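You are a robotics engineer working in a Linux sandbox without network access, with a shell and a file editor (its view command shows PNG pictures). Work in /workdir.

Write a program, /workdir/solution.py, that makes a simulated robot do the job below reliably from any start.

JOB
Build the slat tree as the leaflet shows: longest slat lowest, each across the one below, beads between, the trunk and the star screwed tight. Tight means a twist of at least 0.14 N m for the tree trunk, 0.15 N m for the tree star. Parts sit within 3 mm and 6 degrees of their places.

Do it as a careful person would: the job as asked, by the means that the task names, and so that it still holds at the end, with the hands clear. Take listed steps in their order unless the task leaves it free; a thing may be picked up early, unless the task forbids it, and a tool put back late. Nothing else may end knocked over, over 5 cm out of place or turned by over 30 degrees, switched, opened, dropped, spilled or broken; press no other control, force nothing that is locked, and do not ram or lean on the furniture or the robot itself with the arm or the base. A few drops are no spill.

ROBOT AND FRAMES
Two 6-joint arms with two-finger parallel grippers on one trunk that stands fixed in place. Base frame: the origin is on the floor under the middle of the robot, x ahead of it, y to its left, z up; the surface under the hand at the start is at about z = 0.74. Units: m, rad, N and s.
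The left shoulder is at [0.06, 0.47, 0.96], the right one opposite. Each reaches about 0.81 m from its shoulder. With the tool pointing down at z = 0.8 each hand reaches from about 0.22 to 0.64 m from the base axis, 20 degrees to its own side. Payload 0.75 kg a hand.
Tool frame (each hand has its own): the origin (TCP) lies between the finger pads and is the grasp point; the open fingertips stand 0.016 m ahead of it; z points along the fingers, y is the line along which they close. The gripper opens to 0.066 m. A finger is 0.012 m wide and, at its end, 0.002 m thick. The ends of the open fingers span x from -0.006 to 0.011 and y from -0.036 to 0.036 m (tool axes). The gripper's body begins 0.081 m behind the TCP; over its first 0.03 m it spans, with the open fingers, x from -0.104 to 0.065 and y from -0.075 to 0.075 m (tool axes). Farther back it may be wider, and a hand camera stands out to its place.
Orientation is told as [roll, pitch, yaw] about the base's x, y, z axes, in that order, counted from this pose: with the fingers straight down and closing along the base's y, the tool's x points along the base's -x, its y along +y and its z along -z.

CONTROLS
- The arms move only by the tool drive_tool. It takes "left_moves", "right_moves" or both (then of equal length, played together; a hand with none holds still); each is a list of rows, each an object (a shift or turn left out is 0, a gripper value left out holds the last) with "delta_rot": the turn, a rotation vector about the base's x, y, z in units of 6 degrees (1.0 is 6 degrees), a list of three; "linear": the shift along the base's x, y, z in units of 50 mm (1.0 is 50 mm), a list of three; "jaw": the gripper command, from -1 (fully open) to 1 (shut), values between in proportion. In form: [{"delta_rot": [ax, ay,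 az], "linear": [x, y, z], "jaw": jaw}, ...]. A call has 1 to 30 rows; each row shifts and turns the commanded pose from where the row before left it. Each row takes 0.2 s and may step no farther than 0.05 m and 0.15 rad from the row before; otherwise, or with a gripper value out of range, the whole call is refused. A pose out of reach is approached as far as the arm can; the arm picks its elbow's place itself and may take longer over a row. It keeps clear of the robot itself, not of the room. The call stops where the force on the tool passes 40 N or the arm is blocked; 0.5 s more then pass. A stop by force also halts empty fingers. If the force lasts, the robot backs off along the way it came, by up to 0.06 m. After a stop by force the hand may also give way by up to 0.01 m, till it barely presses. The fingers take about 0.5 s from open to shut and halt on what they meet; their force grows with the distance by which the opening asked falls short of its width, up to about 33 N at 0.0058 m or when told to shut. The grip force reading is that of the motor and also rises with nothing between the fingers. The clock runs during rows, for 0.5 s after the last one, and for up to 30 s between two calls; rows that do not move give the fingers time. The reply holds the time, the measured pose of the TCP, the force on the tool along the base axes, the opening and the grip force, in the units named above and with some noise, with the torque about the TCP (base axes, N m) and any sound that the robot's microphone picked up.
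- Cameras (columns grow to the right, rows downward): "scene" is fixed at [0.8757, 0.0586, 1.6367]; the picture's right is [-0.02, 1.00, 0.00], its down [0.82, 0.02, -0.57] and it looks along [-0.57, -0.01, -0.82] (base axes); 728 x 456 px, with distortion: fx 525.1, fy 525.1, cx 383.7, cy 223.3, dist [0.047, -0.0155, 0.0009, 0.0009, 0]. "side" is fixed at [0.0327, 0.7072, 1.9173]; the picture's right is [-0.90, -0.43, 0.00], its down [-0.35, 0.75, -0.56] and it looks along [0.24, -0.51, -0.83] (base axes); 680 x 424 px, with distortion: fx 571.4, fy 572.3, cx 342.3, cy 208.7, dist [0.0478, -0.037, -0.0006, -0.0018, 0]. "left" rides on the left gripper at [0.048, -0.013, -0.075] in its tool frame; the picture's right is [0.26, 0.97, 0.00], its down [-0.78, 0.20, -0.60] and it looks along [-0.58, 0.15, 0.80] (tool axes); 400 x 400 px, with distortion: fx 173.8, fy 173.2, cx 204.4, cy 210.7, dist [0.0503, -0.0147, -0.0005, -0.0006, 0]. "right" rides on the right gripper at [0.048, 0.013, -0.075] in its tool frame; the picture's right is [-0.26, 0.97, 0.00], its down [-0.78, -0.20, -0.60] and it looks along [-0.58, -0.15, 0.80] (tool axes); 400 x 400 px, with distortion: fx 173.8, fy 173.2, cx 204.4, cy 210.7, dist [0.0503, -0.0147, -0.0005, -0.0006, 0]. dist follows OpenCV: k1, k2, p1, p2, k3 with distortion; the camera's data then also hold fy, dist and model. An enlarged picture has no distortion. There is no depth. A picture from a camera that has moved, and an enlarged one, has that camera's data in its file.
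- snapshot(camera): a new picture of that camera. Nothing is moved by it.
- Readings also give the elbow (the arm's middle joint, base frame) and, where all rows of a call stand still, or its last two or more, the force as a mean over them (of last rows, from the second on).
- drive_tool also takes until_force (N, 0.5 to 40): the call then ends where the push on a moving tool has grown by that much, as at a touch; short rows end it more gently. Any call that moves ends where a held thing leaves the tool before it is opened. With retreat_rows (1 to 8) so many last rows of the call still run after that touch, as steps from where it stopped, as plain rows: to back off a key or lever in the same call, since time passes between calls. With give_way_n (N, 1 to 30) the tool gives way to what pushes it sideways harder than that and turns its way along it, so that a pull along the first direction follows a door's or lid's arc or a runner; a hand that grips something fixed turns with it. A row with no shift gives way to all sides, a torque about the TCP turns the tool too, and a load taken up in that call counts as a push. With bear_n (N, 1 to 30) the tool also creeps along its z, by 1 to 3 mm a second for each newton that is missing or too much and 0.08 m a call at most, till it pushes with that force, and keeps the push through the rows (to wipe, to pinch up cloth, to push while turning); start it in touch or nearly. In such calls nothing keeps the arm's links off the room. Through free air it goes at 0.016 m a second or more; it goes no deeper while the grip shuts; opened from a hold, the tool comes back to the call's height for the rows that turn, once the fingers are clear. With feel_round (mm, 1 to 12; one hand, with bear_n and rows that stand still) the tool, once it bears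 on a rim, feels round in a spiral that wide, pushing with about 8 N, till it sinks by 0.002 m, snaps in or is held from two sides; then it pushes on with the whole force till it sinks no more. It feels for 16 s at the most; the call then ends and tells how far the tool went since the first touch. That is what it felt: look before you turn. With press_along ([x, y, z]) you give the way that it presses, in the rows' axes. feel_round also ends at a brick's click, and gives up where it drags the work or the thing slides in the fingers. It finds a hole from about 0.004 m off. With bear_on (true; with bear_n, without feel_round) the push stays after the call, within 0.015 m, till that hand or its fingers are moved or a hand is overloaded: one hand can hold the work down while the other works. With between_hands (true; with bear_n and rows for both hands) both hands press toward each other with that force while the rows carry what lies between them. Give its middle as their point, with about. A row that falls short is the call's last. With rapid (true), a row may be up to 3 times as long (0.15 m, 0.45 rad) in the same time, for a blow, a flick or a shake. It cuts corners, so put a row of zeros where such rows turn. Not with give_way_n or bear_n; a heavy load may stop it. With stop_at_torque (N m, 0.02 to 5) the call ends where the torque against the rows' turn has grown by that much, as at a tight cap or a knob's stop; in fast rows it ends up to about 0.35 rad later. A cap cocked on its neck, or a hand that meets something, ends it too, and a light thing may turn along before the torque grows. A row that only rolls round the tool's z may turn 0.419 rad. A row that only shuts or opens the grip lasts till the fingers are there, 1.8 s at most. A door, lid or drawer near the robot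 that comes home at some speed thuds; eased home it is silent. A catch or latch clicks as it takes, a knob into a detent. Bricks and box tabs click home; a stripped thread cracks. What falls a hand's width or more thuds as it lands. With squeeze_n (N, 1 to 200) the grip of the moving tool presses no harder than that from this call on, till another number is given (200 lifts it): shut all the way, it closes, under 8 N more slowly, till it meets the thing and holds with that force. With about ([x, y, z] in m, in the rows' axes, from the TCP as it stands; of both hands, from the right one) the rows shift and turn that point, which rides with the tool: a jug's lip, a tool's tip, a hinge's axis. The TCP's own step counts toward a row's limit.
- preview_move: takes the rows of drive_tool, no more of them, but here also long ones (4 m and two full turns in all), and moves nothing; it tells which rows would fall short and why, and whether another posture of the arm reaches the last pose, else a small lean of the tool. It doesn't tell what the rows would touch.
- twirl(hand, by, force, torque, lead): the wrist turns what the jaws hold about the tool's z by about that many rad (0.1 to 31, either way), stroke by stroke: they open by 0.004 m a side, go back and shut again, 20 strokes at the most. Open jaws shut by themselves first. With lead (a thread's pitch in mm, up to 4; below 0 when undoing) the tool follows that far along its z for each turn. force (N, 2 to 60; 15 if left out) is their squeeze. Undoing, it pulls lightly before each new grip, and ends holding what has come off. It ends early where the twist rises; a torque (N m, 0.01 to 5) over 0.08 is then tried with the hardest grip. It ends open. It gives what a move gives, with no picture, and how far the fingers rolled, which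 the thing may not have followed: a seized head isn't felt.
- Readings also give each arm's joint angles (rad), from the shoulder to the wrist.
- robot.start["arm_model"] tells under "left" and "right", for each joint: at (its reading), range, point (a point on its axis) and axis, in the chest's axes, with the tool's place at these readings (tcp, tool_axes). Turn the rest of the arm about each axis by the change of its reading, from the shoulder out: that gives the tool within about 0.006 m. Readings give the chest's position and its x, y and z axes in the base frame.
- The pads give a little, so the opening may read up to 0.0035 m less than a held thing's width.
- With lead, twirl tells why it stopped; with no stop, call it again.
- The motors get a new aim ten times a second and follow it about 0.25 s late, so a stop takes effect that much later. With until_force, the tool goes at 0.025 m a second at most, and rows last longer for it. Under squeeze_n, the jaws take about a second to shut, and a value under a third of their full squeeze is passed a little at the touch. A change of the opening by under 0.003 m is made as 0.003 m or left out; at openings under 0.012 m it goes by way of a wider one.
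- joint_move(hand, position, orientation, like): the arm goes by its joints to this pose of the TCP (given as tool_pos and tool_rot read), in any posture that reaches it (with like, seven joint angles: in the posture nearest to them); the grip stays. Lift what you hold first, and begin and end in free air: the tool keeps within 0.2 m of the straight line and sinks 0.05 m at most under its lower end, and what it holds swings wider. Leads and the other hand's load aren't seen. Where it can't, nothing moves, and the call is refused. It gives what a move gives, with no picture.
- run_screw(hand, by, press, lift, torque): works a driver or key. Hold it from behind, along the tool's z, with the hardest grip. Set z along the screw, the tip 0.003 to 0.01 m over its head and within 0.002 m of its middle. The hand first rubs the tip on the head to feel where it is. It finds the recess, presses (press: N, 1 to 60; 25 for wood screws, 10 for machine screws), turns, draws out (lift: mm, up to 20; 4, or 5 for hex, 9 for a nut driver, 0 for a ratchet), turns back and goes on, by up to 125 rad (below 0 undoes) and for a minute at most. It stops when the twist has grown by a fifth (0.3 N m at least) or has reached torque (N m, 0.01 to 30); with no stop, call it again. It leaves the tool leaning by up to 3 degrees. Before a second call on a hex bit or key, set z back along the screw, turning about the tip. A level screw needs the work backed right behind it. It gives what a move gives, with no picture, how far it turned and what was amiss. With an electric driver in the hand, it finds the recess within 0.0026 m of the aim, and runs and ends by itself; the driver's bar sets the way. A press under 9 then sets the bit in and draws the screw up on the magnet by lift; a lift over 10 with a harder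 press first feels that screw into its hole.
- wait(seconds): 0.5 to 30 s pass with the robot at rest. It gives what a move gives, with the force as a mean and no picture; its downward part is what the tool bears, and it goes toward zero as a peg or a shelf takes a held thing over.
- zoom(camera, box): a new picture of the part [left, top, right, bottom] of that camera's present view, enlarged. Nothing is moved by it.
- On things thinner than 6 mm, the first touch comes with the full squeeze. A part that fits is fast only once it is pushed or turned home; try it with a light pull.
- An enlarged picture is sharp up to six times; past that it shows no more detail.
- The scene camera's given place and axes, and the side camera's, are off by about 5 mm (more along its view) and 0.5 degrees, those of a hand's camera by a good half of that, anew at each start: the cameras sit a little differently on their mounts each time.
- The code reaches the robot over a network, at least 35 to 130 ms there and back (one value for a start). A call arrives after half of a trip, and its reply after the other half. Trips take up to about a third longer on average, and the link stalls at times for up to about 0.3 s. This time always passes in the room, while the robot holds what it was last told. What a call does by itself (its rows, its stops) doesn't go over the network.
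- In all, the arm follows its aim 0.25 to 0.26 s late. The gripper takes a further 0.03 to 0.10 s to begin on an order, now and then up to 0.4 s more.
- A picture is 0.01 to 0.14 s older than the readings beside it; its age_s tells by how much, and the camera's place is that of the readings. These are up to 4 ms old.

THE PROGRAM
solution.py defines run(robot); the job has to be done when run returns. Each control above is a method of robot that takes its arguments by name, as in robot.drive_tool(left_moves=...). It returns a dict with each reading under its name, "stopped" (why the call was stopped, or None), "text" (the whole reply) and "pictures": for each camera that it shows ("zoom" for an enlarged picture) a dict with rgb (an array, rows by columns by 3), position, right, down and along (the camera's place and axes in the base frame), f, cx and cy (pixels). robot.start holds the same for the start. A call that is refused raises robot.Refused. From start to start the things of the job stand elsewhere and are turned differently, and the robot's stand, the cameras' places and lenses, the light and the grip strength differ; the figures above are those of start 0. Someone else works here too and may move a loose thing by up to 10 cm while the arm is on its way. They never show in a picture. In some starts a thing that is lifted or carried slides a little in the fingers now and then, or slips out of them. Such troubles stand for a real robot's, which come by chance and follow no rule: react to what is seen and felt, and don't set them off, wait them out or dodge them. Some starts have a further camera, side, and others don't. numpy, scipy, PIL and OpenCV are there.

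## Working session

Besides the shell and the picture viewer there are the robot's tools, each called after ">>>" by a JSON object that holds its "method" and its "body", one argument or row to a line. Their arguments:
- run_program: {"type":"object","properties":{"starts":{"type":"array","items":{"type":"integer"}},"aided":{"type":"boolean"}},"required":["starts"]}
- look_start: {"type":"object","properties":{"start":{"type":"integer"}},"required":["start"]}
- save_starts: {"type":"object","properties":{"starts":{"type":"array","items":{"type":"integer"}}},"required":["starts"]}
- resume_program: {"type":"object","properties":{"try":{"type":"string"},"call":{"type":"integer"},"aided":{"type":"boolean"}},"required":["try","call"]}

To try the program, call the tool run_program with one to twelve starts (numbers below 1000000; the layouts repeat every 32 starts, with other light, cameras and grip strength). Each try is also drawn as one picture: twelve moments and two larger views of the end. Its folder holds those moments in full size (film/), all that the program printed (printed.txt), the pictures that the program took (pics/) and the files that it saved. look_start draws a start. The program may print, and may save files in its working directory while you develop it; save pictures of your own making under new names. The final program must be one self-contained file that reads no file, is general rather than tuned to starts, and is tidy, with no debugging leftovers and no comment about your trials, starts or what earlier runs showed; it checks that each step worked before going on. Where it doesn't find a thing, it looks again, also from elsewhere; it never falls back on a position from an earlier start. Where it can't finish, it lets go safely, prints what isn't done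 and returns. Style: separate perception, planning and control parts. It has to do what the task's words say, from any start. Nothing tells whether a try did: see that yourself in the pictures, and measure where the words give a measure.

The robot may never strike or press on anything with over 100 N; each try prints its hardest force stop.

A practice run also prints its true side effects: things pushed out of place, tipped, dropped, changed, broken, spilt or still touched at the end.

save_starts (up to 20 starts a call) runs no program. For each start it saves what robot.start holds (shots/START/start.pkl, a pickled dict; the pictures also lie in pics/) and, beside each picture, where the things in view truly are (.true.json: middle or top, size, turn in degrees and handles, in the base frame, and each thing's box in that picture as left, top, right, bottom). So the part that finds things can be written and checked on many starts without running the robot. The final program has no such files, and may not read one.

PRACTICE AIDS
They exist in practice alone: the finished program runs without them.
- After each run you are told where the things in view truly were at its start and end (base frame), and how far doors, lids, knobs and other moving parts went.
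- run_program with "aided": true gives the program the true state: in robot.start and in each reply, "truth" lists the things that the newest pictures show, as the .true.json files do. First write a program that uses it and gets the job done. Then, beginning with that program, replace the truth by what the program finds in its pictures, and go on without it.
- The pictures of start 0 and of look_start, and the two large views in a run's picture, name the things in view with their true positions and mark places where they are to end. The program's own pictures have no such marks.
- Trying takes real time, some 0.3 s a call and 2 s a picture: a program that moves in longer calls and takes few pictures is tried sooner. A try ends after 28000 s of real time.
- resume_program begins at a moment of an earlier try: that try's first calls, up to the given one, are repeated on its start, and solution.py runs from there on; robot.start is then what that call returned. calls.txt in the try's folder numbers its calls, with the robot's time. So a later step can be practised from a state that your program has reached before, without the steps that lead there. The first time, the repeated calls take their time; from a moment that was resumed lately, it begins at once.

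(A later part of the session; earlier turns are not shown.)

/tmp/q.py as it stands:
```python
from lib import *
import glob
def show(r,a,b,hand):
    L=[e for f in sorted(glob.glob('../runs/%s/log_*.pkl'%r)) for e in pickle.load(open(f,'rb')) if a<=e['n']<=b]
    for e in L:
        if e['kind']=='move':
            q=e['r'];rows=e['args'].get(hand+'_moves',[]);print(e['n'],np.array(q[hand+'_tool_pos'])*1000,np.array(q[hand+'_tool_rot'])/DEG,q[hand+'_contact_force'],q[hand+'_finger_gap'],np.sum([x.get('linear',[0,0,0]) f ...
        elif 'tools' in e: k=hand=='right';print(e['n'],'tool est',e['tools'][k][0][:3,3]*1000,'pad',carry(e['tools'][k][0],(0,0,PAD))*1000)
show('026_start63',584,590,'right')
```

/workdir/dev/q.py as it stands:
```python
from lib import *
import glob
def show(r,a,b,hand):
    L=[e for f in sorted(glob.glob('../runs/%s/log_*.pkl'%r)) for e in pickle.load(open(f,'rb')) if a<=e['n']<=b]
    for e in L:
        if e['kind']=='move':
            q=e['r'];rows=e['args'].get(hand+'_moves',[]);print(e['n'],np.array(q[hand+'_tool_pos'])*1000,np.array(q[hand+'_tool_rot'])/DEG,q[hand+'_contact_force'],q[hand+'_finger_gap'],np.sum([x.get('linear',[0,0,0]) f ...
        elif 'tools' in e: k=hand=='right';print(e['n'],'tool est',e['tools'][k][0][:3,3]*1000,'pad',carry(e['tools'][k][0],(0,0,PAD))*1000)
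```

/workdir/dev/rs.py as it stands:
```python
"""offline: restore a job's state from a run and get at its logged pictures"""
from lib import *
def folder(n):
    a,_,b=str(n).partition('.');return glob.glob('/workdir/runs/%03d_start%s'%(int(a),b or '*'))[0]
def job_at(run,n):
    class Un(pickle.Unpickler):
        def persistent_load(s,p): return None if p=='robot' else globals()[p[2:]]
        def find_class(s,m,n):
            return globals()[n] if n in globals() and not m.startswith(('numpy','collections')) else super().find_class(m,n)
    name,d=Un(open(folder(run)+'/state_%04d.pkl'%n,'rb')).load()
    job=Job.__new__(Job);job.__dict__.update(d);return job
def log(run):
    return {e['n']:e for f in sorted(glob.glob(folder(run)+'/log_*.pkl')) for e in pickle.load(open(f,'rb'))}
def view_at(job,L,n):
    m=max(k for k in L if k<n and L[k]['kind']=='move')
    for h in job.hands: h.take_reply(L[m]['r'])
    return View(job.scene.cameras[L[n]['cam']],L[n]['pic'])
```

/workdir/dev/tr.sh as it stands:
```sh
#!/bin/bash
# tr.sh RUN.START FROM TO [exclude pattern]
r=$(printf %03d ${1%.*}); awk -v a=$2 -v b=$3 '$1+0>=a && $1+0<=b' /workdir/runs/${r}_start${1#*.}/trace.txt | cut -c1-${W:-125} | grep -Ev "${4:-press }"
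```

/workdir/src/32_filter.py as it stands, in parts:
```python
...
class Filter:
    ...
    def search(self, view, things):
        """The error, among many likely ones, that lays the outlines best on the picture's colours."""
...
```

>>> {"method": "run_program", "body": {
  "starts": [110,111,112,113,114,115,116,117,118,119,120,121],
  "aided": true
}}

```text
start 110: the program ran to its end; ended at 1578 s after 975 calls; force stops 0; side effects: none; picture: runs/030_start110/film.png
truly, at the start (base frame, m): cast stone base middle [0.429, -0.038, 0.758], turned 9.0 degrees; tree slat middle [0.373, 0.153, 0.745], turned -89.0 degrees; barrel bead middle [0.277, -0.132, 0.747], turned 165.0 degrees; tree slat middle [0.537, 0.184, 0.745], turned -97.0 degrees; barrel bead middle [0.385, -0.242, 0.747], turned -161.0 degrees; tree slat middle [0.237, 0.094, 0.745], turned -99.0 degrees; barrel bead middle [0.318, -0.289, 0.747], turned -178.0 degrees; tree slat middle [0.47, 0.154, 0.745], turned -89.0 degrees; barrel bead middle [0.382, -0.198, 0.747], turned 170.0 degrees; tree slat middle [0.315, 0.093, 0.745], turned -103.0 degrees; barrel bead middle [0.333, -0.377, 0.747], turned -158.0 degrees; tree slat middle [0.424, 0.102, 0.745], turned -92.0 degrees; tree trunk middle [0.455, -0.242, 0.838], turned 176.0 degrees; tree star middle [0.45, -0.322, 0.781], turned -94.0 degrees; trunk holder middle [0.453, -0.282, 0.748], turned -94.0 degrees; leaflet middle [0.693, -0.045, 0.873], turned -90.0 degrees
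truly, at the end (base frame, m): cast stone base middle [0.336, -0.045, 0.758], turned 7.0 degrees; tree slat middle [0.336, -0.045, 0.805], turned 138.0 degrees; barrel bead middle [0.336, -0.045, 0.818], turned -166.0 degrees; tree slat middle [0.336, -0.045, 0.831], turned -131.0 degrees; barrel bead middle [0.336, -0.045, 0.869], turned -153.0 degrees; tree slat middle [0.335, -0.046, 0.857], turned -41.0 degrees; barrel bead middle [0.336, -0.045, 0.895], turned -61.0 degrees; tree slat middle [0.336, -0.045, 0.882], turned -131.0 degrees; barrel bead middle [0.335, -0.045, 0.844], turned 162.0 degrees; tree slat middle [0.336, -0.045, 0.908], turned -45.0 degrees; barrel bead middle [0.336, -0.045, 0.921], turned -112.0 degrees; tree slat middle [0.336, -0.045, 0.934], turned -133.0 degrees; tree trunk middle [0.336, -0.045, 0.858], turned -28.0 degrees; tree star middle [0.336, -0.045, 0.973], turned -21.0 degrees; trunk holder middle [0.451, -0.282, 0.748], turned -95.0 degrees; ring quarter middle [0.276, -0.485, 0.749], turned -92.0 degrees
To screw the trunk tight: the trunk is not tight yet
To thread bead 4: the fingers missed the bead
The tree is built.
calls 975 sim 1575 real 2533 cpu 122

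start 111: the program ran to its end; ended at 1766 s after 1069 calls; force stops 0; side effects: none; picture: runs/030_start111/film.png
truly, at the start (base frame, m): cast stone base middle [0.59, 0.116, 0.758], turned 90.0 degrees; tree slat middle [0.465, 0.294, 0.745], turned -86.0 degrees; barrel bead middle [0.355, -0.02, 0.747], turned 145.0 degrees; tree slat middle [0.651, 0.287, 0.745], turned -104.0 degrees; barrel bead middle [0.602, -0.004, 0.747], turned -173.0 degrees; tree slat middle [0.346, 0.342, 0.745], turned -104.0 degrees; barrel bead middle [0.438, -0.055, 0.747], turned -172.0 degrees; tree slat middle [0.579, 0.316, 0.745], turned -105.0 degrees; barrel bead middle [0.366, -0.141, 0.747], turned 157.0 degrees; tree slat middle [0.408, 0.19, 0.745], turned -100.0 degrees; barrel bead middle [0.449, -0.207, 0.747], turned -137.0 degrees; tree slat middle [0.517, 0.278, 0.745], turned -90.0 degrees; tree trunk middle [0.54, -0.126, 0.838], turned 176.0 degrees; tree star middle [0.535, -0.206, 0.781], turned -94.0 degrees; trunk holder middle [0.537, -0.166, 0.748], turned -94.0 degrees; ring quarter middle [0.376, -0.335, 0.749], turned -92.0 degrees
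truly, at the end (base frame, m): cast stone base middle [0.39, -0.138, 0.758], turned 65.0 degrees; tree slat middle [0.391, -0.138, 0.805], turned 103.0 degrees; barrel bead middle [0.391, -0.138, 0.818], turned 91.0 degrees; tree slat middle [0.391, -0.138, 0.831], turned -168.0 degrees; barrel bead middle [0.391, -0.138, 0.844], turned 166.0 degrees; tree slat middle [0.391, -0.138, 0.857], turned 103.0 degrees; barrel bead middle [0.391, -0.138, 0.895], turned -175.0 degrees; tree slat middle [0.391, -0.138, 0.882], turned 13.0 degrees; barrel bead middle [0.391, -0.138, 0.869], turned 136.0 degrees; tree slat middle [0.391, -0.138, 0.908], turned 104.0 degrees; barrel bead middle [0.391, -0.138, 0.921], turned -126.0 degrees; tree slat middle [0.391, -0.138, 0.934], turned -162.0 degrees; tree trunk middle [0.39, -0.138, 0.858], turned 143.0 degrees; tree star middle [0.39, -0.138, 0.973], turned -80.0 degrees; ring quarter middle [0.376, -0.335, 0.749], turned -92.0 degrees; ring quarter middle [0.481, -0.336, 0.749], turned -88.0 degrees
To set the base within reach: the bead is not where it was
To put the star on: the star is not where it was
To screw the star tight: the fingertips are not on the base
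The tree is built.
calls 1069 sim 1761 real 2864 cpu 154

start 112: the program ran to its end; ended at 1407 s after 916 calls; force stops 0; side effects: none; picture: runs/030_start112/film.png
truly, at the start (base frame, m): cast stone base middle [0.477, 0.081, 0.758], turned 84.0 degrees; tree slat middle [0.421, 0.245, 0.745], turned -94.0 degrees; barrel bead middle [0.372, -0.046, 0.747], turned -90.0 degrees; tree slat middle [0.576, 0.252, 0.745], turned -86.0 degrees; barrel bead middle [0.414, -0.048, 0.747], turned -37.0 degrees; tree slat middle [0.303, 0.253, 0.745], turned 91.0 degrees; barrel bead middle [0.321, -0.131, 0.747], turned 171.0 degrees; tree slat middle [0.52, 0.297, 0.745], turned -85.0 degrees; barrel bead middle [0.362, -0.142, 0.747], turned 167.0 degrees; tree slat middle [0.364, 0.262, 0.745], turned -77.0 degrees; barrel bead middle [0.429, -0.28, 0.747], turned 160.0 degrees; tree slat middle [0.495, 0.188, 0.745], turned -79.0 degrees; tree trunk middle [0.528, -0.069, 0.838], turned 157.0 degrees; tree star middle [0.497, -0.143, 0.781], turned -113.0 degrees; trunk holder middle [0.513, -0.106, 0.748], turned -113.0 degrees; ring quarter middle [0.326, -0.385, 0.749], turned -92.0 degrees
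truly, at the end (base frame, m): cast stone base middle [0.339, -0.051, 0.758], turned 67.0 degrees; tree slat middle [0.339, -0.051, 0.805], turned 138.0 degrees; barrel bead middle [0.339, -0.051, 0.869], turned -67.0 degrees; tree slat middle [0.339, -0.051, 0.831], turned -133.0 degrees; barrel bead middle [0.339, -0.051, 0.921], turned -30.0 degrees; tree slat middle [0.339, -0.051, 0.857], turned -43.0 degrees; barrel bead middle [0.339, -0.05, 0.895], turned -158.0 degrees; tree slat middle [0.339, -0.05, 0.882], turned 48.0 degrees; barrel bead middle [0.339, -0.051, 0.818], turned -157.0 degrees; tree slat middle [0.339, -0.051, 0.908], turned 135.0 degrees; barrel bead middle [0.339, -0.051, 0.844], turned 159.0 degrees; tree slat middle [0.339, -0.051, 0.934], turned -130.0 degrees; tree trunk middle [0.339, -0.051, 0.858], turned -179.0 degrees; tree star middle [0.339, -0.051, 0.973], turned -30.0 degrees; ring quarter middle [0.326, -0.385, 0.749], turned -92.0 degrees; ring quarter middle [0.431, -0.385, 0.749], turned -88.0 degrees
To thread bead 3: the bead is not where it was
The tree is built.
calls 916 sim 1404 real 2282 cpu 108

start 113: the program ran to its end; ended at 1358 s after 840 calls; force stops 0; side effects: none; picture: runs/030_start113/film.png
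truly, at the start (base frame, m): cast stone base middle [0.456, -0.017, 0.758], turned 115.0 degrees; tree slat middle [0.364, 0.211, 0.745], turned -87.0 degrees; barrel bead middle [0.249, -0.023, 0.747], turned 170.0 degrees; tree slat middle [0.551, 0.158, 0.745], turned -82.0 degrees; barrel bead middle [0.251, -0.112, 0.747], turned -175.0 degrees; tree slat middle [0.247, 0.161, 0.745], turned -105.0 degrees; barrel bead middle [0.291, -0.164, 0.747], turned 160.0 degrees; tree slat middle [0.472, 0.194, 0.745], turned -87.0 degrees; barrel bead middle [0.29, -0.243, 0.747], turned 162.0 degrees; tree slat middle [0.312, 0.174, 0.745], turned -84.0 degrees; barrel bead middle [0.343, -0.184, 0.747], turned -166.0 degrees; tree slat middle [0.421, 0.205, 0.745], turned -88.0 degrees; tree trunk middle [0.449, -0.193, 0.838], turned -168.0 degrees; tree star middle [0.465, -0.272, 0.781], turned -78.0 degrees; trunk holder middle [0.457, -0.232, 0.748], turned -78.0 degrees; leaflet middle [0.703, -0.015, 0.873], turned -93.0 degrees
truly, at the end (base frame, m): cast stone base middle [0.329, -0.044, 0.758], turned 123.0 degrees; tree slat middle [0.328, -0.044, 0.805], turned 141.0 degrees; barrel bead middle [0.329, -0.044, 0.895], turned -173.0 degrees; tree slat middle [0.329, -0.044, 0.831], turned -129.0 degrees; barrel bead middle [0.329, -0.044, 0.921], turned -169.0 degrees; tree slat middle [0.328, -0.043, 0.857], turned -39.0 degrees; barrel bead middle [0.329, -0.044, 0.818], turned 101.0 degrees; tree slat middle [0.329, -0.044, 0.882], turned 50.0 degrees; barrel bead middle [0.329, -0.044, 0.869], turned 180.0 degrees; tree slat middle [0.329, -0.044, 0.908], turned 140.0 degrees; barrel bead middle [0.328, -0.044, 0.844], turned 153.0 degrees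; tree slat middle [0.328, -0.044, 0.934], turned 51.0 degrees; tree trunk middle [0.329, -0.044, 0.858], turned -15.0 degrees; tree star middle [0.329, -0.044, 0.973], turned -24.0 degrees; ring quarter middle [0.276, -0.435, 0.749], turned -92.0 degrees; ring quarter middle [0.381, -0.435, 0.749], turned -88.0 degrees
To thread bead 2: the bead is not where it was
The tree is built.
calls 840 sim 1355 real 2326 cpu 115

start 114: the program ran to its end; ended at 1430 s after 918 calls; force stops 0; side effects: none; picture: runs/030_start114/film.png
truly, at the start (base frame, m): cast stone base middle [0.388, 0.093, 0.758], turned -126.0 degrees; tree slat middle [0.36, 0.311, 0.745], turned -93.0 degrees; barrel bead middle [0.249, 0.027, 0.747], turned -145.0 degrees; tree slat middle [0.548, 0.198, 0.745], turned -108.0 degrees; barrel bead middle [0.353, -0.104, 0.747], turned -160.0 degrees; tree slat middle [0.24, 0.316, 0.745], turned -89.0 degrees; barrel bead middle [0.235, -0.09, 0.747], turned -58.0 degrees; tree slat middle [0.482, 0.317, 0.745], turned -91.0 degrees; barrel bead middle [0.474, -0.199, 0.747], turned 139.0 degrees; tree slat middle [0.286, 0.326, 0.745], turned -89.0 degrees; barrel bead middle [0.217, -0.157, 0.747], turned -149.0 degrees; tree slat middle [0.43, 0.285, 0.745], turned -112.0 degrees; tree trunk middle [0.497, -0.034, 0.838], turned -160.0 degrees; tree star middle [0.525, -0.109, 0.781], turned -70.0 degrees; trunk holder middle [0.511, -0.071, 0.748], turned -70.0 degrees; ring quarter middle [0.276, -0.335, 0.749], turned -92.0 degrees
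truly, at the end (base frame, m): cast stone base middle [0.318, -0.033, 0.758], turned -141.0 degrees; tree slat middle [0.317, -0.033, 0.805], turned 142.0 degrees; barrel bead middle [0.318, -0.033, 0.895], turned -114.0 degrees; tree slat middle [0.318, -0.033, 0.831], turned -130.0 degrees; barrel bead middle [0.317, -0.033, 0.869], turned 113.0 degrees; tree slat middle [0.317, -0.033, 0.856], turned 142.0 degrees; barrel bead middle [0.318, -0.033, 0.921], turned -11.0 degrees; tree slat middle [0.318, -0.033, 0.882], turned 50.0 degrees; barrel bead middle [0.318, -0.033, 0.844], turned 163.0 degrees; tree slat middle [0.318, -0.033, 0.908], turned 140.0 degrees; barrel bead middle [0.317, -0.033, 0.818], turned 109.0 degrees; tree slat middle [0.318, -0.033, 0.934], turned 50.0 degrees; tree trunk middle [0.318, -0.033, 0.858], turned -150.0 degrees; tree star middle [0.318, -0.033, 0.973], turned 168.0 degrees; ring quarter middle [0.276, -0.335, 0.749], turned -92.0 degrees; ring quarter middle [0.381, -0.335, 0.749], turned -88.0 degrees
The tree is built.
calls 918 sim 1427 real 2365 cpu 99

start 115: the program ran to its end; ended at 1514 s after 896 calls; force stops 0; side effects: none; picture: runs/030_start115/film.png
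truly, at the start (base frame, m): cast stone base middle [0.357, -0.018, 0.758], turned -49.0 degrees; tree slat middle [0.366, 0.179, 0.745], turned -94.0 degrees; barrel bead middle [0.221, -0.077, 0.747], turned -161.0 degrees; tree slat middle [0.549, 0.13, 0.745], turned -88.0 degrees; barrel bead middle [0.288, -0.121, 0.747], turned 62.0 degrees; tree slat middle [0.255, 0.235, 0.745], turned -97.0 degrees; barrel bead middle [0.322, -0.233, 0.747], turned 144.0 degrees; tree slat middle [0.48, 0.17, 0.745], turned -93.0 degrees; barrel bead middle [0.433, -0.152, 0.747], turned -178.0 degrees; tree slat middle [0.314, 0.193, 0.745], turned -97.0 degrees; barrel bead middle [0.392, -0.242, 0.747], turned -155.0 degrees; tree slat middle [0.43, 0.188, 0.745], turned -89.0 degrees; tree trunk middle [0.54, -0.215, 0.838], turned 161.0 degrees; tree star middle [0.514, -0.291, 0.781], turned -109.0 degrees; trunk holder middle [0.527, -0.253, 0.748], turned -109.0 degrees; ring quarter middle [0.381, -0.435, 0.749], turned -88.0 degrees
truly, at the end (base frame, m): cast stone base middle [0.34, -0.041, 0.758], turned -52.0 degrees; tree slat middle [0.34, -0.042, 0.805], turned 141.0 degrees; barrel bead middle [0.34, -0.042, 0.895], turned -161.0 degrees; tree slat middle [0.34, -0.042, 0.831], turned -131.0 degrees; barrel bead middle [0.34, -0.041, 0.921], turned 73.0 degrees; tree slat middle [0.34, -0.042, 0.857], turned -40.0 degrees; barrel bead middle [0.34, -0.042, 0.844], turned 162.0 degrees; tree slat middle [0.34, -0.042, 0.882], turned -132.0 degrees; barrel bead middle [0.34, -0.042, 0.818], turned -127.0 degrees; tree slat middle [0.34, -0.042, 0.908], turned 140.0 degrees; barrel bead middle [0.341, -0.042, 0.869], turned -139.0 degrees; tree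 slat middle [0.34, -0.042, 0.934], turned 51.0 degrees; tree trunk middle [0.34, -0.041, 0.858], turned -175.0 degrees; tree star middle [0.34, -0.041, 0.973], turned -18.0 degrees; ring quarter middle [0.381, -0.435, 0.749], turned -88.0 degrees; ring quarter middle [0.276, -0.435, 0.749], turned -92.0 degrees
The tree is built.
calls 896 sim 1512 real 2500 cpu 101

start 116: the program ran to its end; ended at 1562 s after 955 calls; force stops 0; side effects: none; picture: runs/030_start116/film.png
truly, at the start (base frame, m): cast stone base middle [0.478, -0.031, 0.758], turned 12.0 degrees; tree slat middle [0.411, 0.172, 0.745], turned -93.0 degrees; barrel bead middle [0.28, -0.087, 0.747], turned 143.0 degrees; tree slat middle [0.58, 0.183, 0.745], turned -92.0 degrees; barrel bead middle [0.426, -0.169, 0.747], turned -179.0 degrees; tree slat middle [0.288, 0.132, 0.745], turned -70.0 degrees; barrel bead middle [0.382, -0.095, 0.747], turned -142.0 degrees; tree slat middle [0.507, 0.225, 0.745], turned -87.0 degrees; barrel bead middle [0.298, -0.161, 0.747], turned -164.0 degrees; tree slat middle [0.359, 0.129, 0.745], turned -85.0 degrees; barrel bead middle [0.316, -0.311, 0.747], turned -89.0 degrees; tree slat middle [0.46, 0.215, 0.745], turned 84.0 degrees; tree trunk middle [0.499, -0.169, 0.838], turned -154.0 degrees; tree star middle [0.534, -0.241, 0.781], turned -64.0 degrees; trunk holder middle [0.517, -0.205, 0.748], turned -64.0 degrees; ring quarter middle [0.326, -0.435, 0.749], turned -92.0 degrees
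truly, at the end (base frame, m): cast stone base middle [0.31, -0.032, 0.758], turned 16.0 degrees; tree slat middle [0.31, -0.032, 0.805], turned 141.0 degrees; barrel bead middle [0.31, -0.033, 0.921], turned 165.0 degrees; tree slat middle [0.31, -0.032, 0.831], turned -130.0 degrees; barrel bead middle [0.31, -0.033, 0.844], turned -149.0 degrees; tree slat middle [0.31, -0.033, 0.857], turned -39.0 degrees; barrel bead middle [0.31, -0.033, 0.895], turned -55.0 degrees; tree slat middle [0.31, -0.033, 0.882], turned 50.0 degrees; barrel bead middle [0.31, -0.032, 0.818], turned -151.0 degrees; tree slat middle [0.31, -0.033, 0.908], turned -38.0 degrees; barrel bead middle [0.31, -0.033, 0.869], turned -56.0 degrees; tree slat middle [0.31, -0.033, 0.934], turned -129.0 degrees; tree trunk middle [0.31, -0.032, 0.858], turned -136.0 degrees; tree star middle [0.31, -0.032, 0.973], turned 148.0 degrees; ring quarter middle [0.326, -0.435, 0.749], turned -92.0 degrees; trunk holder middle [0.516, -0.205, 0.748], turned -63.0 degrees
To thread slat 1: the slat slipped out of the left hand
To thread bead 5: the bead is not where it was
The tree is built.
calls 955 sim 1559 real 2501 cpu 124

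start 117: the program ran to its end; ended at 1327 s after 848 calls; force stops 0; side effects: none; picture: runs/030_start117/film.png
truly, at the start (base frame, m): cast stone base middle [0.417, -0.035, 0.758], turned 29.0 degrees; tree slat middle [0.358, 0.198, 0.745], turned -89.0 degrees; barrel bead middle [0.325, -0.047, 0.747], turned 171.0 degrees; tree slat middle [0.533, 0.141, 0.745], turned -90.0 degrees; barrel bead middle [0.406, -0.135, 0.747], turned -167.0 degrees; tree slat middle [0.256, 0.249, 0.745], turned -99.0 degrees; barrel bead middle [0.342, -0.171, 0.747], turned 155.0 degrees; tree slat middle [0.475, 0.234, 0.745], turned -81.0 degrees; barrel bead middle [0.284, -0.191, 0.747], turned -162.0 degrees; tree slat middle [0.298, 0.086, 0.745], turned -106.0 degrees; barrel bead middle [0.348, -0.271, 0.747], turned -176.0 degrees; tree slat middle [0.442, 0.083, 0.745], turned -90.0 degrees; tree trunk middle [0.442, -0.221, 0.838], turned -150.0 degrees; tree star middle [0.482, -0.291, 0.781], turned -60.0 degrees; trunk holder middle [0.462, -0.256, 0.748], turned -60.0 degrees; ring quarter middle [0.381, -0.435, 0.749], turned -88.0 degrees
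truly, at the end (base frame, m): cast stone base middle [0.331, -0.037, 0.758], turned 39.0 degrees; tree slat middle [0.33, -0.036, 0.805], turned 117.0 degrees; barrel bead middle [0.331, -0.037, 0.895], turned 117.0 degrees; tree slat middle [0.331, -0.037, 0.831], turned -154.0 degrees; barrel bead middle [0.331, -0.037, 0.921], turned 176.0 degrees; tree slat middle [0.331, -0.037, 0.857], turned -62.0 degrees; barrel bead middle [0.331, -0.036, 0.818], turned -137.0 degrees; tree slat middle [0.331, -0.037, 0.882], turned 27.0 degrees; barrel bead middle [0.331, -0.037, 0.844], turned -169.0 degrees; tree slat middle [0.331, -0.037, 0.908], turned -65.0 degrees; barrel bead middle [0.331, -0.037, 0.87], turned -166.0 degrees; tree slat middle [0.331, -0.037, 0.934], turned -154.0 degrees; tree trunk middle [0.331, -0.037, 0.858], turned 28.0 degrees; tree star middle [0.331, -0.037, 0.973], turned 116.0 degrees; ring quarter middle [0.276, -0.435, 0.749], turned -92.0 degrees; ring quarter middle [0.381, -0.435, 0.749], turned -88.0 degrees
The tree is built.
calls 848 sim 1323 real 2286 cpu 105

start 118: the program ran to its end; ended at 1503 s after 952 calls; force stops 0; side effects: none; picture: runs/030_start118/film.png
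truly, at the start (base frame, m): cast stone base middle [0.377, 0.056, 0.758], turned 128.0 degrees; tree slat middle [0.37, 0.234, 0.745], turned -88.0 degrees; barrel bead middle [0.231, -0.026, 0.747], turned -123.0 degrees; tree slat middle [0.544, 0.235, 0.745], turned -95.0 degrees; barrel bead middle [0.284, -0.11, 0.747], turned 143.0 degrees; tree slat middle [0.236, 0.131, 0.745], turned -77.0 degrees; barrel bead middle [0.39, -0.152, 0.747], turned 169.0 degrees; tree slat middle [0.485, 0.207, 0.745], turned -77.0 degrees; barrel bead middle [0.364, -0.094, 0.747], turned 147.0 degrees; tree slat middle [0.313, 0.255, 0.745], turned -98.0 degrees; barrel bead middle [0.302, -0.218, 0.747], turned 105.0 degrees; tree slat middle [0.428, 0.291, 0.745], turned -84.0 degrees; tree trunk middle [0.517, -0.121, 0.838], turned 152.0 degrees; tree star middle [0.479, -0.192, 0.781], turned -118.0 degrees; trunk holder middle [0.498, -0.156, 0.748], turned -118.0 degrees; ring quarter middle [0.381, -0.385, 0.749], turned -88.0 degrees
truly, at the end (base frame, m): cast stone base middle [0.32, -0.033, 0.758], turned 111.0 degrees; tree slat middle [0.32, -0.032, 0.805], turned 138.0 degrees; barrel bead middle [0.32, -0.032, 0.869], turned -56.0 degrees; tree slat middle [0.32, -0.032, 0.831], turned -133.0 degrees; barrel bead middle [0.32, -0.032, 0.895], turned 146.0 degrees; tree slat middle [0.32, -0.032, 0.857], turned 136.0 degrees; barrel bead middle [0.32, -0.032, 0.818], turned -112.0 degrees; tree slat middle [0.32, -0.032, 0.882], turned 47.0 degrees; barrel bead middle [0.32, -0.032, 0.921], turned 172.0 degrees; tree slat middle [0.32, -0.032, 0.908], turned 138.0 degrees; barrel bead middle [0.32, -0.032, 0.844], turned 131.0 degrees; tree slat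 middle [0.32, -0.032, 0.934], turned 47.0 degrees; tree trunk middle [0.32, -0.033, 0.858], turned 168.0 degrees; tree star middle [0.32, -0.033, 0.973], turned -11.0 degrees; ring quarter middle [0.381, -0.385, 0.749], turned -88.0 degrees; ring quarter middle [0.276, -0.385, 0.749], turned -92.0 degrees
The tree is built.
calls 952 sim 1499 real 2508 cpu 122

start 119: the program ran to its end; ended at 1295 s after 832 calls; force stops 0; side effects: none; picture: runs/030_start119/film.png
truly, at the start (base frame, m): cast stone base middle [0.487, 0.0, 0.758], turned 148.0 degrees; tree slat middle [0.364, 0.255, 0.745], turned -90.0 degrees; barrel bead middle [0.241, 0.027, 0.747], turned 175.0 degrees; tree slat middle [0.523, 0.251, 0.745], turned -88.0 degrees; barrel bead middle [0.285, -0.05, 0.747], turned -179.0 degrees; tree slat middle [0.224, 0.231, 0.745], turned -97.0 degrees; barrel bead middle [0.28, -0.148, 0.747], turned -160.0 degrees; tree slat middle [0.48, 0.25, 0.745], turned -91.0 degrees; barrel bead middle [0.48, -0.105, 0.747], turned 148.0 degrees; tree slat middle [0.311, 0.298, 0.745], turned -98.0 degrees; barrel bead middle [0.363, -0.164, 0.747], turned 170.0 degrees; tree slat middle [0.425, 0.164, 0.745], turned -65.0 degrees; tree trunk middle [0.561, -0.131, 0.838], turned 177.0 degrees; tree star middle [0.557, -0.211, 0.781], turned -93.0 degrees; trunk holder middle [0.559, -0.171, 0.748], turned -93.0 degrees; ring quarter middle [0.276, -0.385, 0.749], turned -92.0 degrees
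truly, at the end (base frame, m): cast stone base middle [0.366, -0.059, 0.758], turned 133.0 degrees; tree slat middle [0.366, -0.059, 0.805], turned 153.0 degrees; barrel bead middle [0.366, -0.059, 0.895], turned -133.0 degrees; tree slat middle [0.366, -0.059, 0.831], turned -118.0 degrees; barrel bead middle [0.366, -0.059, 0.921], turned -163.0 degrees; tree slat middle [0.367, -0.058, 0.857], turned -28.0 degrees; barrel bead middle [0.366, -0.059, 0.818], turned 155.0 degrees; tree slat middle [0.366, -0.059, 0.882], turned 63.0 degrees; barrel bead middle [0.367, -0.059, 0.844], turned 163.0 degrees; tree slat middle [0.366, -0.059, 0.908], turned 150.0 degrees; barrel bead middle [0.367, -0.059, 0.869], turned -132.0 degrees; tree slat middle [0.366, -0.059, 0.934], turned -115.0 degrees; tree trunk middle [0.366, -0.059, 0.858], turned -154.0 degrees; tree star middle [0.366, -0.059, 0.973], turned -18.0 degrees; ring quarter middle [0.276, -0.385, 0.749], turned -92.0 degrees; ring quarter middle [0.381, -0.385, 0.749], turned -88.0 degrees
To thread bead 1: the bead is not where it was
The tree is built.
calls 832 sim 1292 real 2257 cpu 101

start 120: the program ran to its end; ended at 1414 s after 890 calls; force stops 0; side effects: none; picture: runs/030_start120/film.png
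truly, at the start (base frame, m): cast stone base middle [0.479, 0.034, 0.758], turned -13.0 degrees; tree slat middle [0.464, 0.31, 0.745], turned -82.0 degrees; barrel bead middle [0.504, -0.13, 0.747], turned 64.0 degrees; tree slat middle [0.629, 0.26, 0.745], turned -94.0 degrees; barrel bead middle [0.397, -0.063, 0.747], turned 47.0 degrees; tree slat middle [0.33, 0.324, 0.745], turned -84.0 degrees; barrel bead middle [0.48, -0.176, 0.747], turned -150.0 degrees; tree slat middle [0.573, 0.279, 0.745], turned -98.0 degrees; barrel bead middle [0.399, -0.138, 0.747], turned -176.0 degrees; tree slat middle [0.396, 0.259, 0.745], turned -98.0 degrees; barrel bead middle [0.383, -0.213, 0.747], turned -67.0 degrees; tree slat middle [0.521, 0.289, 0.745], turned -94.0 degrees; tree trunk middle [0.608, -0.063, 0.838], turned 174.0 degrees; tree star middle [0.599, -0.142, 0.781], turned -96.0 degrees; ring quarter middle [0.376, -0.335, 0.749], turned -92.0 degrees; trunk holder middle [0.603, -0.102, 0.748], turned -96.0 degrees
truly, at the end (base frame, m): cast stone base middle [0.341, -0.05, 0.758], turned -31.0 degrees; tree slat middle [0.341, -0.049, 0.805], turned 148.0 degrees; barrel bead middle [0.341, -0.05, 0.869], turned 81.0 degrees; tree slat middle [0.341, -0.05, 0.831], turned -122.0 degrees; barrel bead middle [0.341, -0.049, 0.921], turned 37.0 degrees; tree slat middle [0.341, -0.049, 0.857], turned 150.0 degrees; barrel bead middle [0.341, -0.049, 0.895], turned -143.0 degrees; tree slat middle [0.341, -0.049, 0.882], turned -123.0 degrees; barrel bead middle [0.341, -0.05, 0.818], turned -151.0 degrees; tree slat middle [0.341, -0.049, 0.908], turned 147.0 degrees; barrel bead middle [0.341, -0.049, 0.844], turned -53.0 degrees; tree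 slat middle [0.341, -0.049, 0.934], turned 60.0 degrees; tree trunk middle [0.341, -0.05, 0.858], turned -163.0 degrees; tree star middle [0.341, -0.05, 0.973], turned -16.0 degrees; ring quarter middle [0.376, -0.335, 0.749], turned -92.0 degrees; ring quarter middle [0.481, -0.336, 0.749], turned -88.0 degrees
To thread slat 6: the slat is not where it was
The tree is built.
calls 890 sim 1410 real 2340 cpu 105

start 121: the program ran to its end; ended at 1428 s after 921 calls; force stops 0; side effects: none; picture: runs/030_start121/film.png
truly, at the start (base frame, m): cast stone base middle [0.357, 0.017, 0.758], turned 178.0 degrees; tree slat middle [0.46, 0.211, 0.745], turned -95.0 degrees; barrel bead middle [0.351, -0.159, 0.747], turned 111.0 degrees; tree slat middle [0.646, 0.143, 0.745], turned -87.0 degrees; barrel bead middle [0.402, -0.108, 0.747], turned 167.0 degrees; tree slat middle [0.346, 0.182, 0.745], turned -106.0 degrees; barrel bead middle [0.365, -0.215, 0.747], turned -177.0 degrees; tree slat middle [0.582, 0.21, 0.745], turned -101.0 degrees; barrel bead middle [0.439, -0.164, 0.747], turned -153.0 degrees; tree slat middle [0.406, 0.211, 0.745], turned -89.0 degrees; barrel bead middle [0.444, -0.277, 0.747], turned -179.0 degrees; tree slat middle [0.518, 0.084, 0.745], turned -87.0 degrees; tree trunk middle [0.61, -0.041, 0.838], turned 176.0 degrees; tree star middle [0.605, -0.121, 0.781], turned -94.0 degrees; trunk holder middle [0.607, -0.081, 0.748], turned -94.0 degrees; leaflet middle [0.797, 0.112, 0.873], turned -91.0 degrees
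truly, at the end (base frame, m): cast stone base middle [0.343, -0.043, 0.758], turned 163.0 degrees; tree slat middle [0.343, -0.043, 0.805], turned -35.0 degrees; barrel bead middle [0.343, -0.042, 0.818], turned 107.0 degrees; tree slat middle [0.343, -0.043, 0.831], turned -125.0 degrees; barrel bead middle [0.343, -0.043, 0.921], turned 158.0 degrees; tree slat middle [0.343, -0.043, 0.857], turned 143.0 degrees; barrel bead middle [0.343, -0.043, 0.869], turned -164.0 degrees; tree slat middle [0.343, -0.043, 0.882], turned -125.0 degrees; barrel bead middle [0.343, -0.043, 0.844], turned -146.0 degrees; tree slat middle [0.344, -0.043, 0.908], turned 146.0 degrees; barrel bead middle [0.343, -0.043, 0.895], turned -141.0 degrees; tree slat middle [0.343, -0.043, 0.934], turned -126.0 degrees; tree trunk middle [0.343, -0.043, 0.858], turned 170.0 degrees; tree star middle [0.343, -0.043, 0.973], turned -18.0 degrees; ring quarter middle [0.376, -0.435, 0.749], turned -92.0 degrees
To thread slat 1: the slat is not where it was
The tree is built.
calls 921 sim 1424 real 2419 cpu 113
```

```bash
cd /workdir; rm -rf runs/030_*/pics; cat dev/ang.py; cd dev; python ang.py 26 27 29 30 | tail -60
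```

```text
from q import *
import sys,re
def angs(t):
    s=sorted([x for x in t if x['name']=='tree slat' and x['centre'][2]>.79],key=lambda x:x['centre'][2])
    if len(s)==6: return np.array([(x['yaw']-s[0]['yaw']+45)%90-45 for x in s[1:]]).astype(int)
for r in sys.argv[1:]:
  for d in sorted(glob.glob('../runs/%03d_*'%int(r))):
    T=open(d+'/trace.txt').read();m=re.search(r'(\d+) +\d+ +set_star',T)
    if not m: continue
    n0=int(m[1]);fs=sorted(glob.glob(d+'/log_*.pkl'))[(n0-10)//120:]
    L=[e for f in fs for e in pickle.load(open(f,'rb')) if e['kind']=='pic' and e.get('truth') and e['n']>n0-8]
    A=[(e['n'],angs(e['truth'])) for e in L];A=[a for a in A if a[1] is not None]
    if not A: continue
    ms=re.findall(r'measure_slats (.*)',T)
    top=[];[top.append(a[-1]) for n,a in A if not top or top[-1]!=a[-1]]
    print(d[-11:],A[0][1],A[-1][1],'est',ms[-1],'top',*top)
026_start50 [ 0 -1 -1 -1  3] [ 0 -1 -2 -3  0] est [ 0.1  1.4  1.7  2.5 -0.8] top 3 2 1 2 0
026_start56 [-1 -1  1 -2  2] [-1 -1  0 -3  0] est [ 1.   1.1 -0.5  2.4 -0.5] top 2 1 0
026_start57 [ 0 -2  2  0  2] [-1 -2  1 -1  0] est [ 0.3  1.9 -1.5  1.1 -0.4] top 2 1 2 3 0
026_start60 [ 0 -2  0  0  4] [ 0 -2  1 -1  4] est [-0.3  2.  -1.1  0.1 -5.1] top 4 5 4 2 1 5 6 4
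026_start62 [ 1 -1  1 -1  3] [ 1  0  2 -1  2] est [-1.1  0.2 -2.1  1.3 -2.1] top 3 4 3 2
026_start63 [1 0 0 0 2] [0 0 1 0 2] est [-0.8 -0.4 -1.1 -0.6 -1.8] top 2 3 2 3 2 1 5 4 2
026_start64 [-1  1  1  0  1] [-1  1  1 -1  0] est [ 0.7 -0.6 -0.7  0.9 -0.2] top 1 2 1 2 1 0
026_start67 [1 0 0 0 1] [2 0 0 2 3] est [-1.5 -0.5  0.5 -2.3 -2.7] top 1 2 3 5 3
026_start68 [1 1 0 0 1] [ 2  1 -1 -1 -4] est [-1.3 -0.5  0.8  1.4  4. ] top 1 -1 0 -1 -2 -3 -2 -4
027_start52 [0 1 1 2 3] [0 1 0 1 2] est [-0.2 -1.2 -0.1 -1.2 -2.5] top 3 4 3 2
027_start65 [ 0  0  0 -1  3] [ 0 -1 -1 -3  0] est [-0.2  0.7  1.   2.1 -0.3] top 3 2 3 2 3 0
027_start69 [ 2  1  1 -1  3] [ 1  0  1 -2  3] est [-1.2 -0.5 -0.9  1.7 -2.2] top 3 2 3 5 3
027_start70 [1 1 0 1 3] [ 1  1  0 -1  0] est [-0.8 -1.5  0.5  0.5 -0.3] top 3 4 3 4 3 0
027_start72 [ 0 -1  0  1  3] [ 0 -1  0  0  0] est [ 0.4  1.3  0.5 -0.5  0.3] top 3 2 3 4 2 1 0
027_start73 [-1 -1 -1  1  2] [-1 -1 -1  0  5] est [ 0.4  0.6  1.  -0.1 -4.6] top 2 3 4 7 8 7 5
027_start74 [-1  0  0  1  3] [-1  0 -1 -1  1] est [ 1.  -0.2  0.6  0.5 -1.3] top 3 4 3 4 1
027_start75 [-1  1  1  0  2] [-1  2  1 -1 -1] est [ 1.2 -1.8 -0.9  0.3  0.4] top 2 3 1 2 1 -1
027_start76 [2 0 2 1 4] [2 0 2 0 3] est [-1.7  0.  -2.  -0.6 -3. ] top 4 5 4 5 4 3
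027_start77 [2 0 1 0 3] [2 0 1 0 3] est [-2.1 -0.7 -1.2  0.  -3.9] top 3 4 5 3
29_start100 [1 1 0 0 2] [ 2  2  0 -1  0] est [-1.3 -1.   0.3  1.5 -0.6] top 2 1 2 1 2 0
29_start101 [2 1 1 1 2] [1 1 1 0 1] est [-1.4 -0.8 -1.4 -0.  -1.3] top 2 1 2 3 2 1
29_start103 [ 1  3  2 -2  2] [ 1  2  2 -3  0] est [-1.  -2.6 -1.6  2.3  0.4] top 2 1 2 0
29_start104 [ 0 -1  1  1  2] [ 0 -1  0 -1  0] est [ 0.3  0.7 -0.4  0.5 -0.8] top 2 1 2 1 2 1 0
29_start105 [ 0 -1 -1  2  0] [ 0 -1 -1  2  0] est [ 0.4  0.3  0.4 -1.8  1. ] top 0
29_start106 [0 1 1 2 1] [1 1 1 2 1] est [-0.8 -1.3 -1.1 -2.1 -0.4] top 1
29_start108 [1 0 1 0 1] [ 1  0  1 -1  1] est [-1.5 -0.2 -1.1  0.5 -0.1] top 1 2 3 2 1
29_start109 [2 2 1 0 2] [ 1  1  0 -1  0] est [-1.3 -1.2 -0.5  0.2  0.2] top 2 1 2 3 0
029_start66 [1 0 0 0 4] [ 1  0 -1 -2  2] est [-1.   0.   1.1  2.  -1.5] top 4 5 4 5 2
029_start98 [-1  1  0  0  1] [-1  1  0 -1 -1] est [ 1.2 -1.   0.4  0.7  0.8] top 1 -1
30_start110 [ 0  0  1 -2 -1] [ 1  1  1 -3 -1] est [-0.8 -1.  -1.2  1.9  2.2] top -1 0 -1
30_start111 [-1  0  1  1  2] [-1  0  0  1  5] est [ 1.  -0.  -0.6 -1.5 -5.7] top 2 1 5 6 7 5
30_start112 [-2 -2 -1 -3  3] [-1 -1  0 -3  2] est [ 1.3  1.6  0.7  3.5 -0.6] top 3 2 3 2 3 2
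30_start113 [ 0  0 -1 -1  2] [ 0  0 -1 -1  0] est [-0.1  0.1  0.5  1.2 -0.2] top 2 1 0
30_start114 [-2  0 -2 -2  0] [-2  0 -2 -2 -2] est [ 1.5 -0.2  1.5  2.5  1. ] top 0 -2
30_start115 [-2  0 -2  0  2] [-2 -1 -3 -1  0] est [ 1.9  0.8  2.5  1.4 -1.2] top 2 1 2 0
30_start116 [-1 -1 -1  1  3] [-1  0 -1  1  0] est [ 1.3  0.6  1.3 -0.6  0.9] top 3 2 3 2 1 0
30_start117 [-2  0  0 -1  1] [-1  1  0 -2 -1] est [ 1.5 -0.3  0.7  2.7  1.5] top 1 0 1 -1
30_start118 [-2 -3 -2  1  1] [-1 -2 -1  0 -1] est [ 1.   2.4  1.1 -0.2  1.4] top 1 0 -1
30_start119 [-1 -1  1 -2  4] [-1 -1  0 -3  2] est [ 1.2  0.9 -0.1  3.  -2.5] top 4 3 4 2
30_start120 [ 0  1 -2 -1  1] [ 0  2 -1 -1  2] est [ 0.2 -1.6  1.4  1.2 -1.7] top 1 2 3 4 3 4 2
30_start121 [ 0 -2  1  1  0] [ 0 -2  0  1 -1] est [ 0.2  1.8 -0.5 -1.5 -0.1] top 0 1 -1
```

```bash
cd /workdir/dev; cat > t.py <<'EOF'
from rs import *
import re
def angs(t):
    s=sorted([x for x in t if x['name']=='tree slat' and x['centre'][2]>.79],key=lambda x:x['centre'][2])
    st=[x for x in t if x['name']=='tree star']
    if len(s)==6: return [int((x['yaw']-s[0]['yaw']+45)%90-45) for x in s[-2:]],s[0]['yaw'],st and (round(st[0]['centre'][2]*1000),st[0]['yaw']),(np.array(s[-1]['centre'])*1000-np.array(s[0]['centre'])*1000).round()[:2]
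for run in sys.argv[1:]:
    T=open(folder(run)+'/trace.txt').read();n0=int(re.search(r'(\d+) +\d+ +set_star',T)[1]);L=log(run);last=None
    ev=[(int(l.split()[0]),' '.join(l.split()[2:])[:60]) for l in T.split('\n') if re.search('stroke|hold_down|SETB',l) and int(l.split()[0])>n0]
    for n,e in L.items():
        if n>n0 and e['kind']=='pic' and e.get('truth'):
            a=angs(e['truth'])
            if a and str(a[:3])!=last: last=str(a[:3]);ev.append((n,'      '+str(a)))
    print(run);[print(*e) for e in sorted(ev)]
EOF
python t.py 30.111 27.73 | cut -c1-110
```

```text
30.111
892       ([1, 2], 124.0, (781, -74.0), array([ 0., -1.]))
893 SETBACK the star is not where it was
919       ([1, 2], 124.0, (827, -74.0), array([ 0., -1.]))
922       ([1, 2], 124.0, (1024, 0.0), array([ 0., -1.]))
926       ([1, 2], 124.0, (999, 1.0), array([ 0., -1.]))
931       ([1, 2], 124.0, (991, 0.0), array([ 0., -1.]))
939       ([1, 2], 124.0, (979, 0.0), array([ 0., -1.]))
943 hold_down left base -1.77 0.977
946       ([1, 2], 124.0, (977, 0.0), array([ 0., -1.]))
957 SETBACK the fingertips are not on the base
957 stroke (False, -0.06, 'q6 2.50', 'z 178.2')
965       ([1, 1], 117.0, (977, 83.0), array([ 0., -1.]))
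976 hold_down left base -1.84 0.977
1001 stroke (False, 0.02, 'q6 2.41', 'z 178.0')
1003       ([1, 1], 117.0, (976, -92.0), array([ 0., -1.]))
1010 stroke (False, 0.03, 'q6 2.41', 'z 177.9')
1012       ([2, 5], 118.0, (976, 89.0), array([ 1., -1.]))
1018 stroke (False, -0.02, 'q6 2.41', 'z 177.3')
1020       ([2, 6], 118.0, (975, -92.0), array([ 1., -1.]))
1026 stroke (False, -0.02, 'q6 2.41', 'z 176.4')
1028       ([2, 6], 118.0, (975, 89.0), array([1., 0.]))
1034 stroke (False, 0.04, 'q6 2.41', 'z 176.1')
1036       ([3, 6], 118.0, (974, -92.0), array([0., 0.]))
1043 stroke (False, 0.04, 'q6 2.42', 'z 175.4')
1045       ([3, 7], 119.0, (974, 87.0), array([1., 0.]))
1056 stroke (True, 0.13, 'q6 2.23', 'z 174.7')
1064       ([1, 5], 103.0, (973, -80.0), array([0., 0.]))
27.73
776       ([1, 2], 83.0, (781, -87.0), array([ 0., -1.]))
784       ([1, 2], 83.0, (821, -60.0), array([ 0., -1.]))
788       ([1, 2], 83.0, (1021, 180.0), array([ 0., -1.]))
792       ([1, 2], 83.0, (999, -179.0), array([ 0., -1.]))
796       ([1, 2], 83.0, (994, -179.0), array([ 0., -1.]))
803       ([1, 2], 83.0, (977, -179.0), array([1., 0.]))
806 hold_down left base -0.919 0.977
821 stroke (False, -0.04, 'q6 2.50', 'z 178.4')
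823       ([2, 3], 75.0, (977, -97.0), array([ 0., -1.]))
830 stroke (False, 0.04, 'q6 2.38', 'z 177.3')
832       ([1, 4], 77.0, (976, 90.0), array([ 0., -1.]))
839 stroke (False, 0.03, 'q6 2.39', 'z 176.9')
841       ([1, 7], 78.0, (976, -91.0), array([0., 0.]))
847 stroke (False, 0.0, 'q6 2.39', 'z 176.2')
849       ([2, 7], 78.0, (975, 89.0), array([1., 0.]))
855 stroke (False, 0.04, 'q6 2.39', 'z 175.8')
857       ([2, 7], 78.0, (975, -91.0), array([0., 1.]))
863 stroke (False, 0.02, 'q6 2.39', 'z 175.3')
865       ([2, 8], 78.0, (974, 89.0), array([0., 0.]))
871 stroke (False, 0.02, 'q6 2.39', 'z 174.8')
873       ([2, 7], 79.0, (974, -91.0), array([0., 0.]))
883 stroke (True, 0.07, 'q6 1.64', 'z 174.3')
890       ([0, 5], 71.0, (973, 133.0), array([0., 0.]))
```

```bash
cd /workdir; for r in 110 111 112 113 116 119 120 121; do grep -n "SETBACK" runs/030_start$r/trace.txt | cut -d: -f2- | sed "s/^/$r /" | cut -c1-110; done; W=150 dev/tr.sh 30.111 880 900; W=150 dev/tr.sh 30.111 940 978 "press |roll "
```

```text
110  184   300   SETBACK the trunk is not tight yet
110  640  1062    SETBACK the fingers missed the bead
111   33    64    SETBACK the bead is not where it was
111  893  1448    SETBACK the star is not where it was
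111  957  1546   SETBACK the fingertips are not on the base
112  500   786    SETBACK the bead is not where it was
113  365   608    SETBACK the bead is not where it was
116  248   434    SETBACK the slat slipped out of the left hand
116  729  1181    SETBACK the bead is not where it was
119  258   432    SETBACK the bead is not where it was
120  670  1060    SETBACK the slat is not where it was
121  229   393    SETBACK the slat is not where it was
 883  1437   . lez 0.2mm 0.0deg sl9 sl9 sl9 be6 be9 tr9 0.2s
 884  1437   . ri 0.4mm 0.1deg ba8 sl9 sl9 sl9 sl8 sl9 sl9 ST0 tr9 ho8 0.5s
 884  1437  check_slats
 888  1437   . lez 0.5mm 0.1deg ba9 sl9 sl7 sl9 sl9 sl8 sl9 be6 ST0 tr8 BE5 ho9 0.9s
 888  1437   . riz 0.2mm 0.0deg ba8 sl9 sl9 sl9 sl8 sl9 sl9 ST0 tr9 ho8 0.5s
 888  1437   . scz 0.2mm 0.0deg ba9 sl9 sl8 sl6 sl9 sl9 sl9 be9 tr8 ho9 0.3s
 888  1437   . siz 0.1mm 0.0deg ba9 sl9 sl9 sl9 sl9 sl9 sl9 be8 ST0 tr9 ho9 0.5s
 888  1437     again le BE5(5)
 888  1437   measure_slats [ 0.9  0.2 -0.7 -0.7 -0.2]
 888  1437  set_star
 889  1443   pick G(right star lean0 off0 c0.00)
 892  1448    . ri 0.2mm 0.1deg ba9 sl9 ST0 tr8 ho9 0.4s
 892  1448      again ri ST1(-47)
 893  1448    . riz 0.2mm 0.1deg ST0 ho9 0.2s
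 893  1448      again ri ST0(-135)
 893  1448    . ri 0.0mm 0.0deg ba9 sl9 ST0 tr8 ho9 0.3s
 893  1448    SETBACK the star is not where it was
 893  1448  recover 1
 893  1448   look_again
 895  1459    locate_tree
 897  1459     . scz 0.2mm 0.0deg ba9 sl9 sl7 sl7 sl9 sl9 sl9 tr7 ho9 st9 0.6s
 897  1459     . siz 0.1mm 0.0deg ba9 sl9 sl9 sl9 sl9 sl8 sl9 tr9 ho9 st9 0.7s
 897  1459     . scz 0.1mm 0.0deg ba9 sl9 sl7 sl7 sl9 sl9 sl9 tr6 ho9 st9 0.5s
 897  1459     . siz 0.1mm 0.0deg ba9 sl9 sl9 sl9 sl9 sl8 sl9 tr9 ho9 st9 0.8s
 897  1459    inspect_top
 940  1514    . riz 0.0mm 0.0deg sl9 sl9 sl8 sl9 sl9 sl9 st9 0.2s
 940  1514    . lez 0.3mm 0.1deg sl9 sl9 be9 st7 0.1s
 940  1514    enter (True, '[-0.1 -0.2 -5.8]')
 943  1518   hold_down left base -1.77 0.977
 946  1523    . le 0.9mm 0.2deg ba9 sl9 sl9 sl9 sl9 sl9 sl6 tr9 ho9 st9 0.2s
 947  1523    . lez 0.1mm 0.1deg ba9 tr9 0.1s
 953  1534    . le 0.3mm 0.2deg ba9 sl9 sl9 sl8 sl6 sl9 tr9 ho7 0.2s
 954  1534    . lez 0.0mm 0.0deg ba9 sl4? tr8 0.2s
 957  1546   stroke (False, -0.06, 'q6 2.50', 'z 178.2')
 957  1546  screw_star
 957  1546   SETBACK the fingertips are not on the base
 957  1546  recover 1
 961  1555   look_again
 964  1570    locate_tree
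 966  1570     . scz 0.1mm 0.0deg ba9 sl9 sl9 sl9 sl8 sl9 sl9 tr7 ho9 st9 0.3s
 966  1570     . siz 0.0mm 0.0deg ba9 sl7 sl9 sl9 sl9 sl8 sl9 tr9 ho9 st9 0.5s
 966  1570     . scz 0.1mm 0.0deg ba9 sl9 sl9 sl9 sl6 sl9 sl9 tr7 ho9 st7 0.3s
 966  1570     . siz 0.0mm 0.0deg ba9 sl7 sl9 sl9 sl9 sl8 sl9 tr8 ho9 st9 0.3s
 966  1570    inspect_top
 970  1570     . lez 0.0mm 0.0deg  0.1s
 970  1570     . riz 0.0mm 0.0deg  0.1s
 970  1570     . scz 0.1mm 0.0deg sl9 sl8 SL3 sl8 sl9 sl9 be9 be9 st7 0.5s
 970  1570     . siz 0.1mm 0.0deg sl8 sl9 sl9 sl9 sl9 sl9 ho9 st9 0.3s
 970  1570       again sc sl8(23)
 970  1570       again si sl9(30)
 970  1570       REFIT slat65 0.8mm 0.4deg
 972  1570    . sc 0.0mm 0.0deg ba9 sl9 sl9 sl9 sl9 sl9 tr9 ho7 st6 0.5s
 972  1570    . si 0.0mm 0.0deg ba9 sl8 sl9 sl9 sl9 sl9 tr9 ho9 st9 0.5s
 973  1570    . scz 0.1mm 0.0deg ba9 sl9 sl9 sl9 sl8 sl9 sl9 be8 tr7 ho9 st7 0.3s
 974  1570    . scz 0.0mm 0.0deg sl9 sl9 sl9 sl9 sl9 be9 st8 0.2s
 975  1570    . scz 0.0mm 0.0deg ba9 sl9 sl9 sl9 sl9 sl9 sl9 be9 tr8 ho9 st8 0.3s
 976  1570    . scz 0.0mm 0.0deg ho9 0.0s
 976  1570    = base(3,4) slat165(3,3) slat115(3,3) slat65(3,3) slat90(3,3) slat190(3,4) slat140(3,3) bead(3,3) bead(3,4) bead(3,4) bead(3,3) trunk(3,
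 976  1570  screw_star
 976  1570   hold_down left base -1.84 0.977
```

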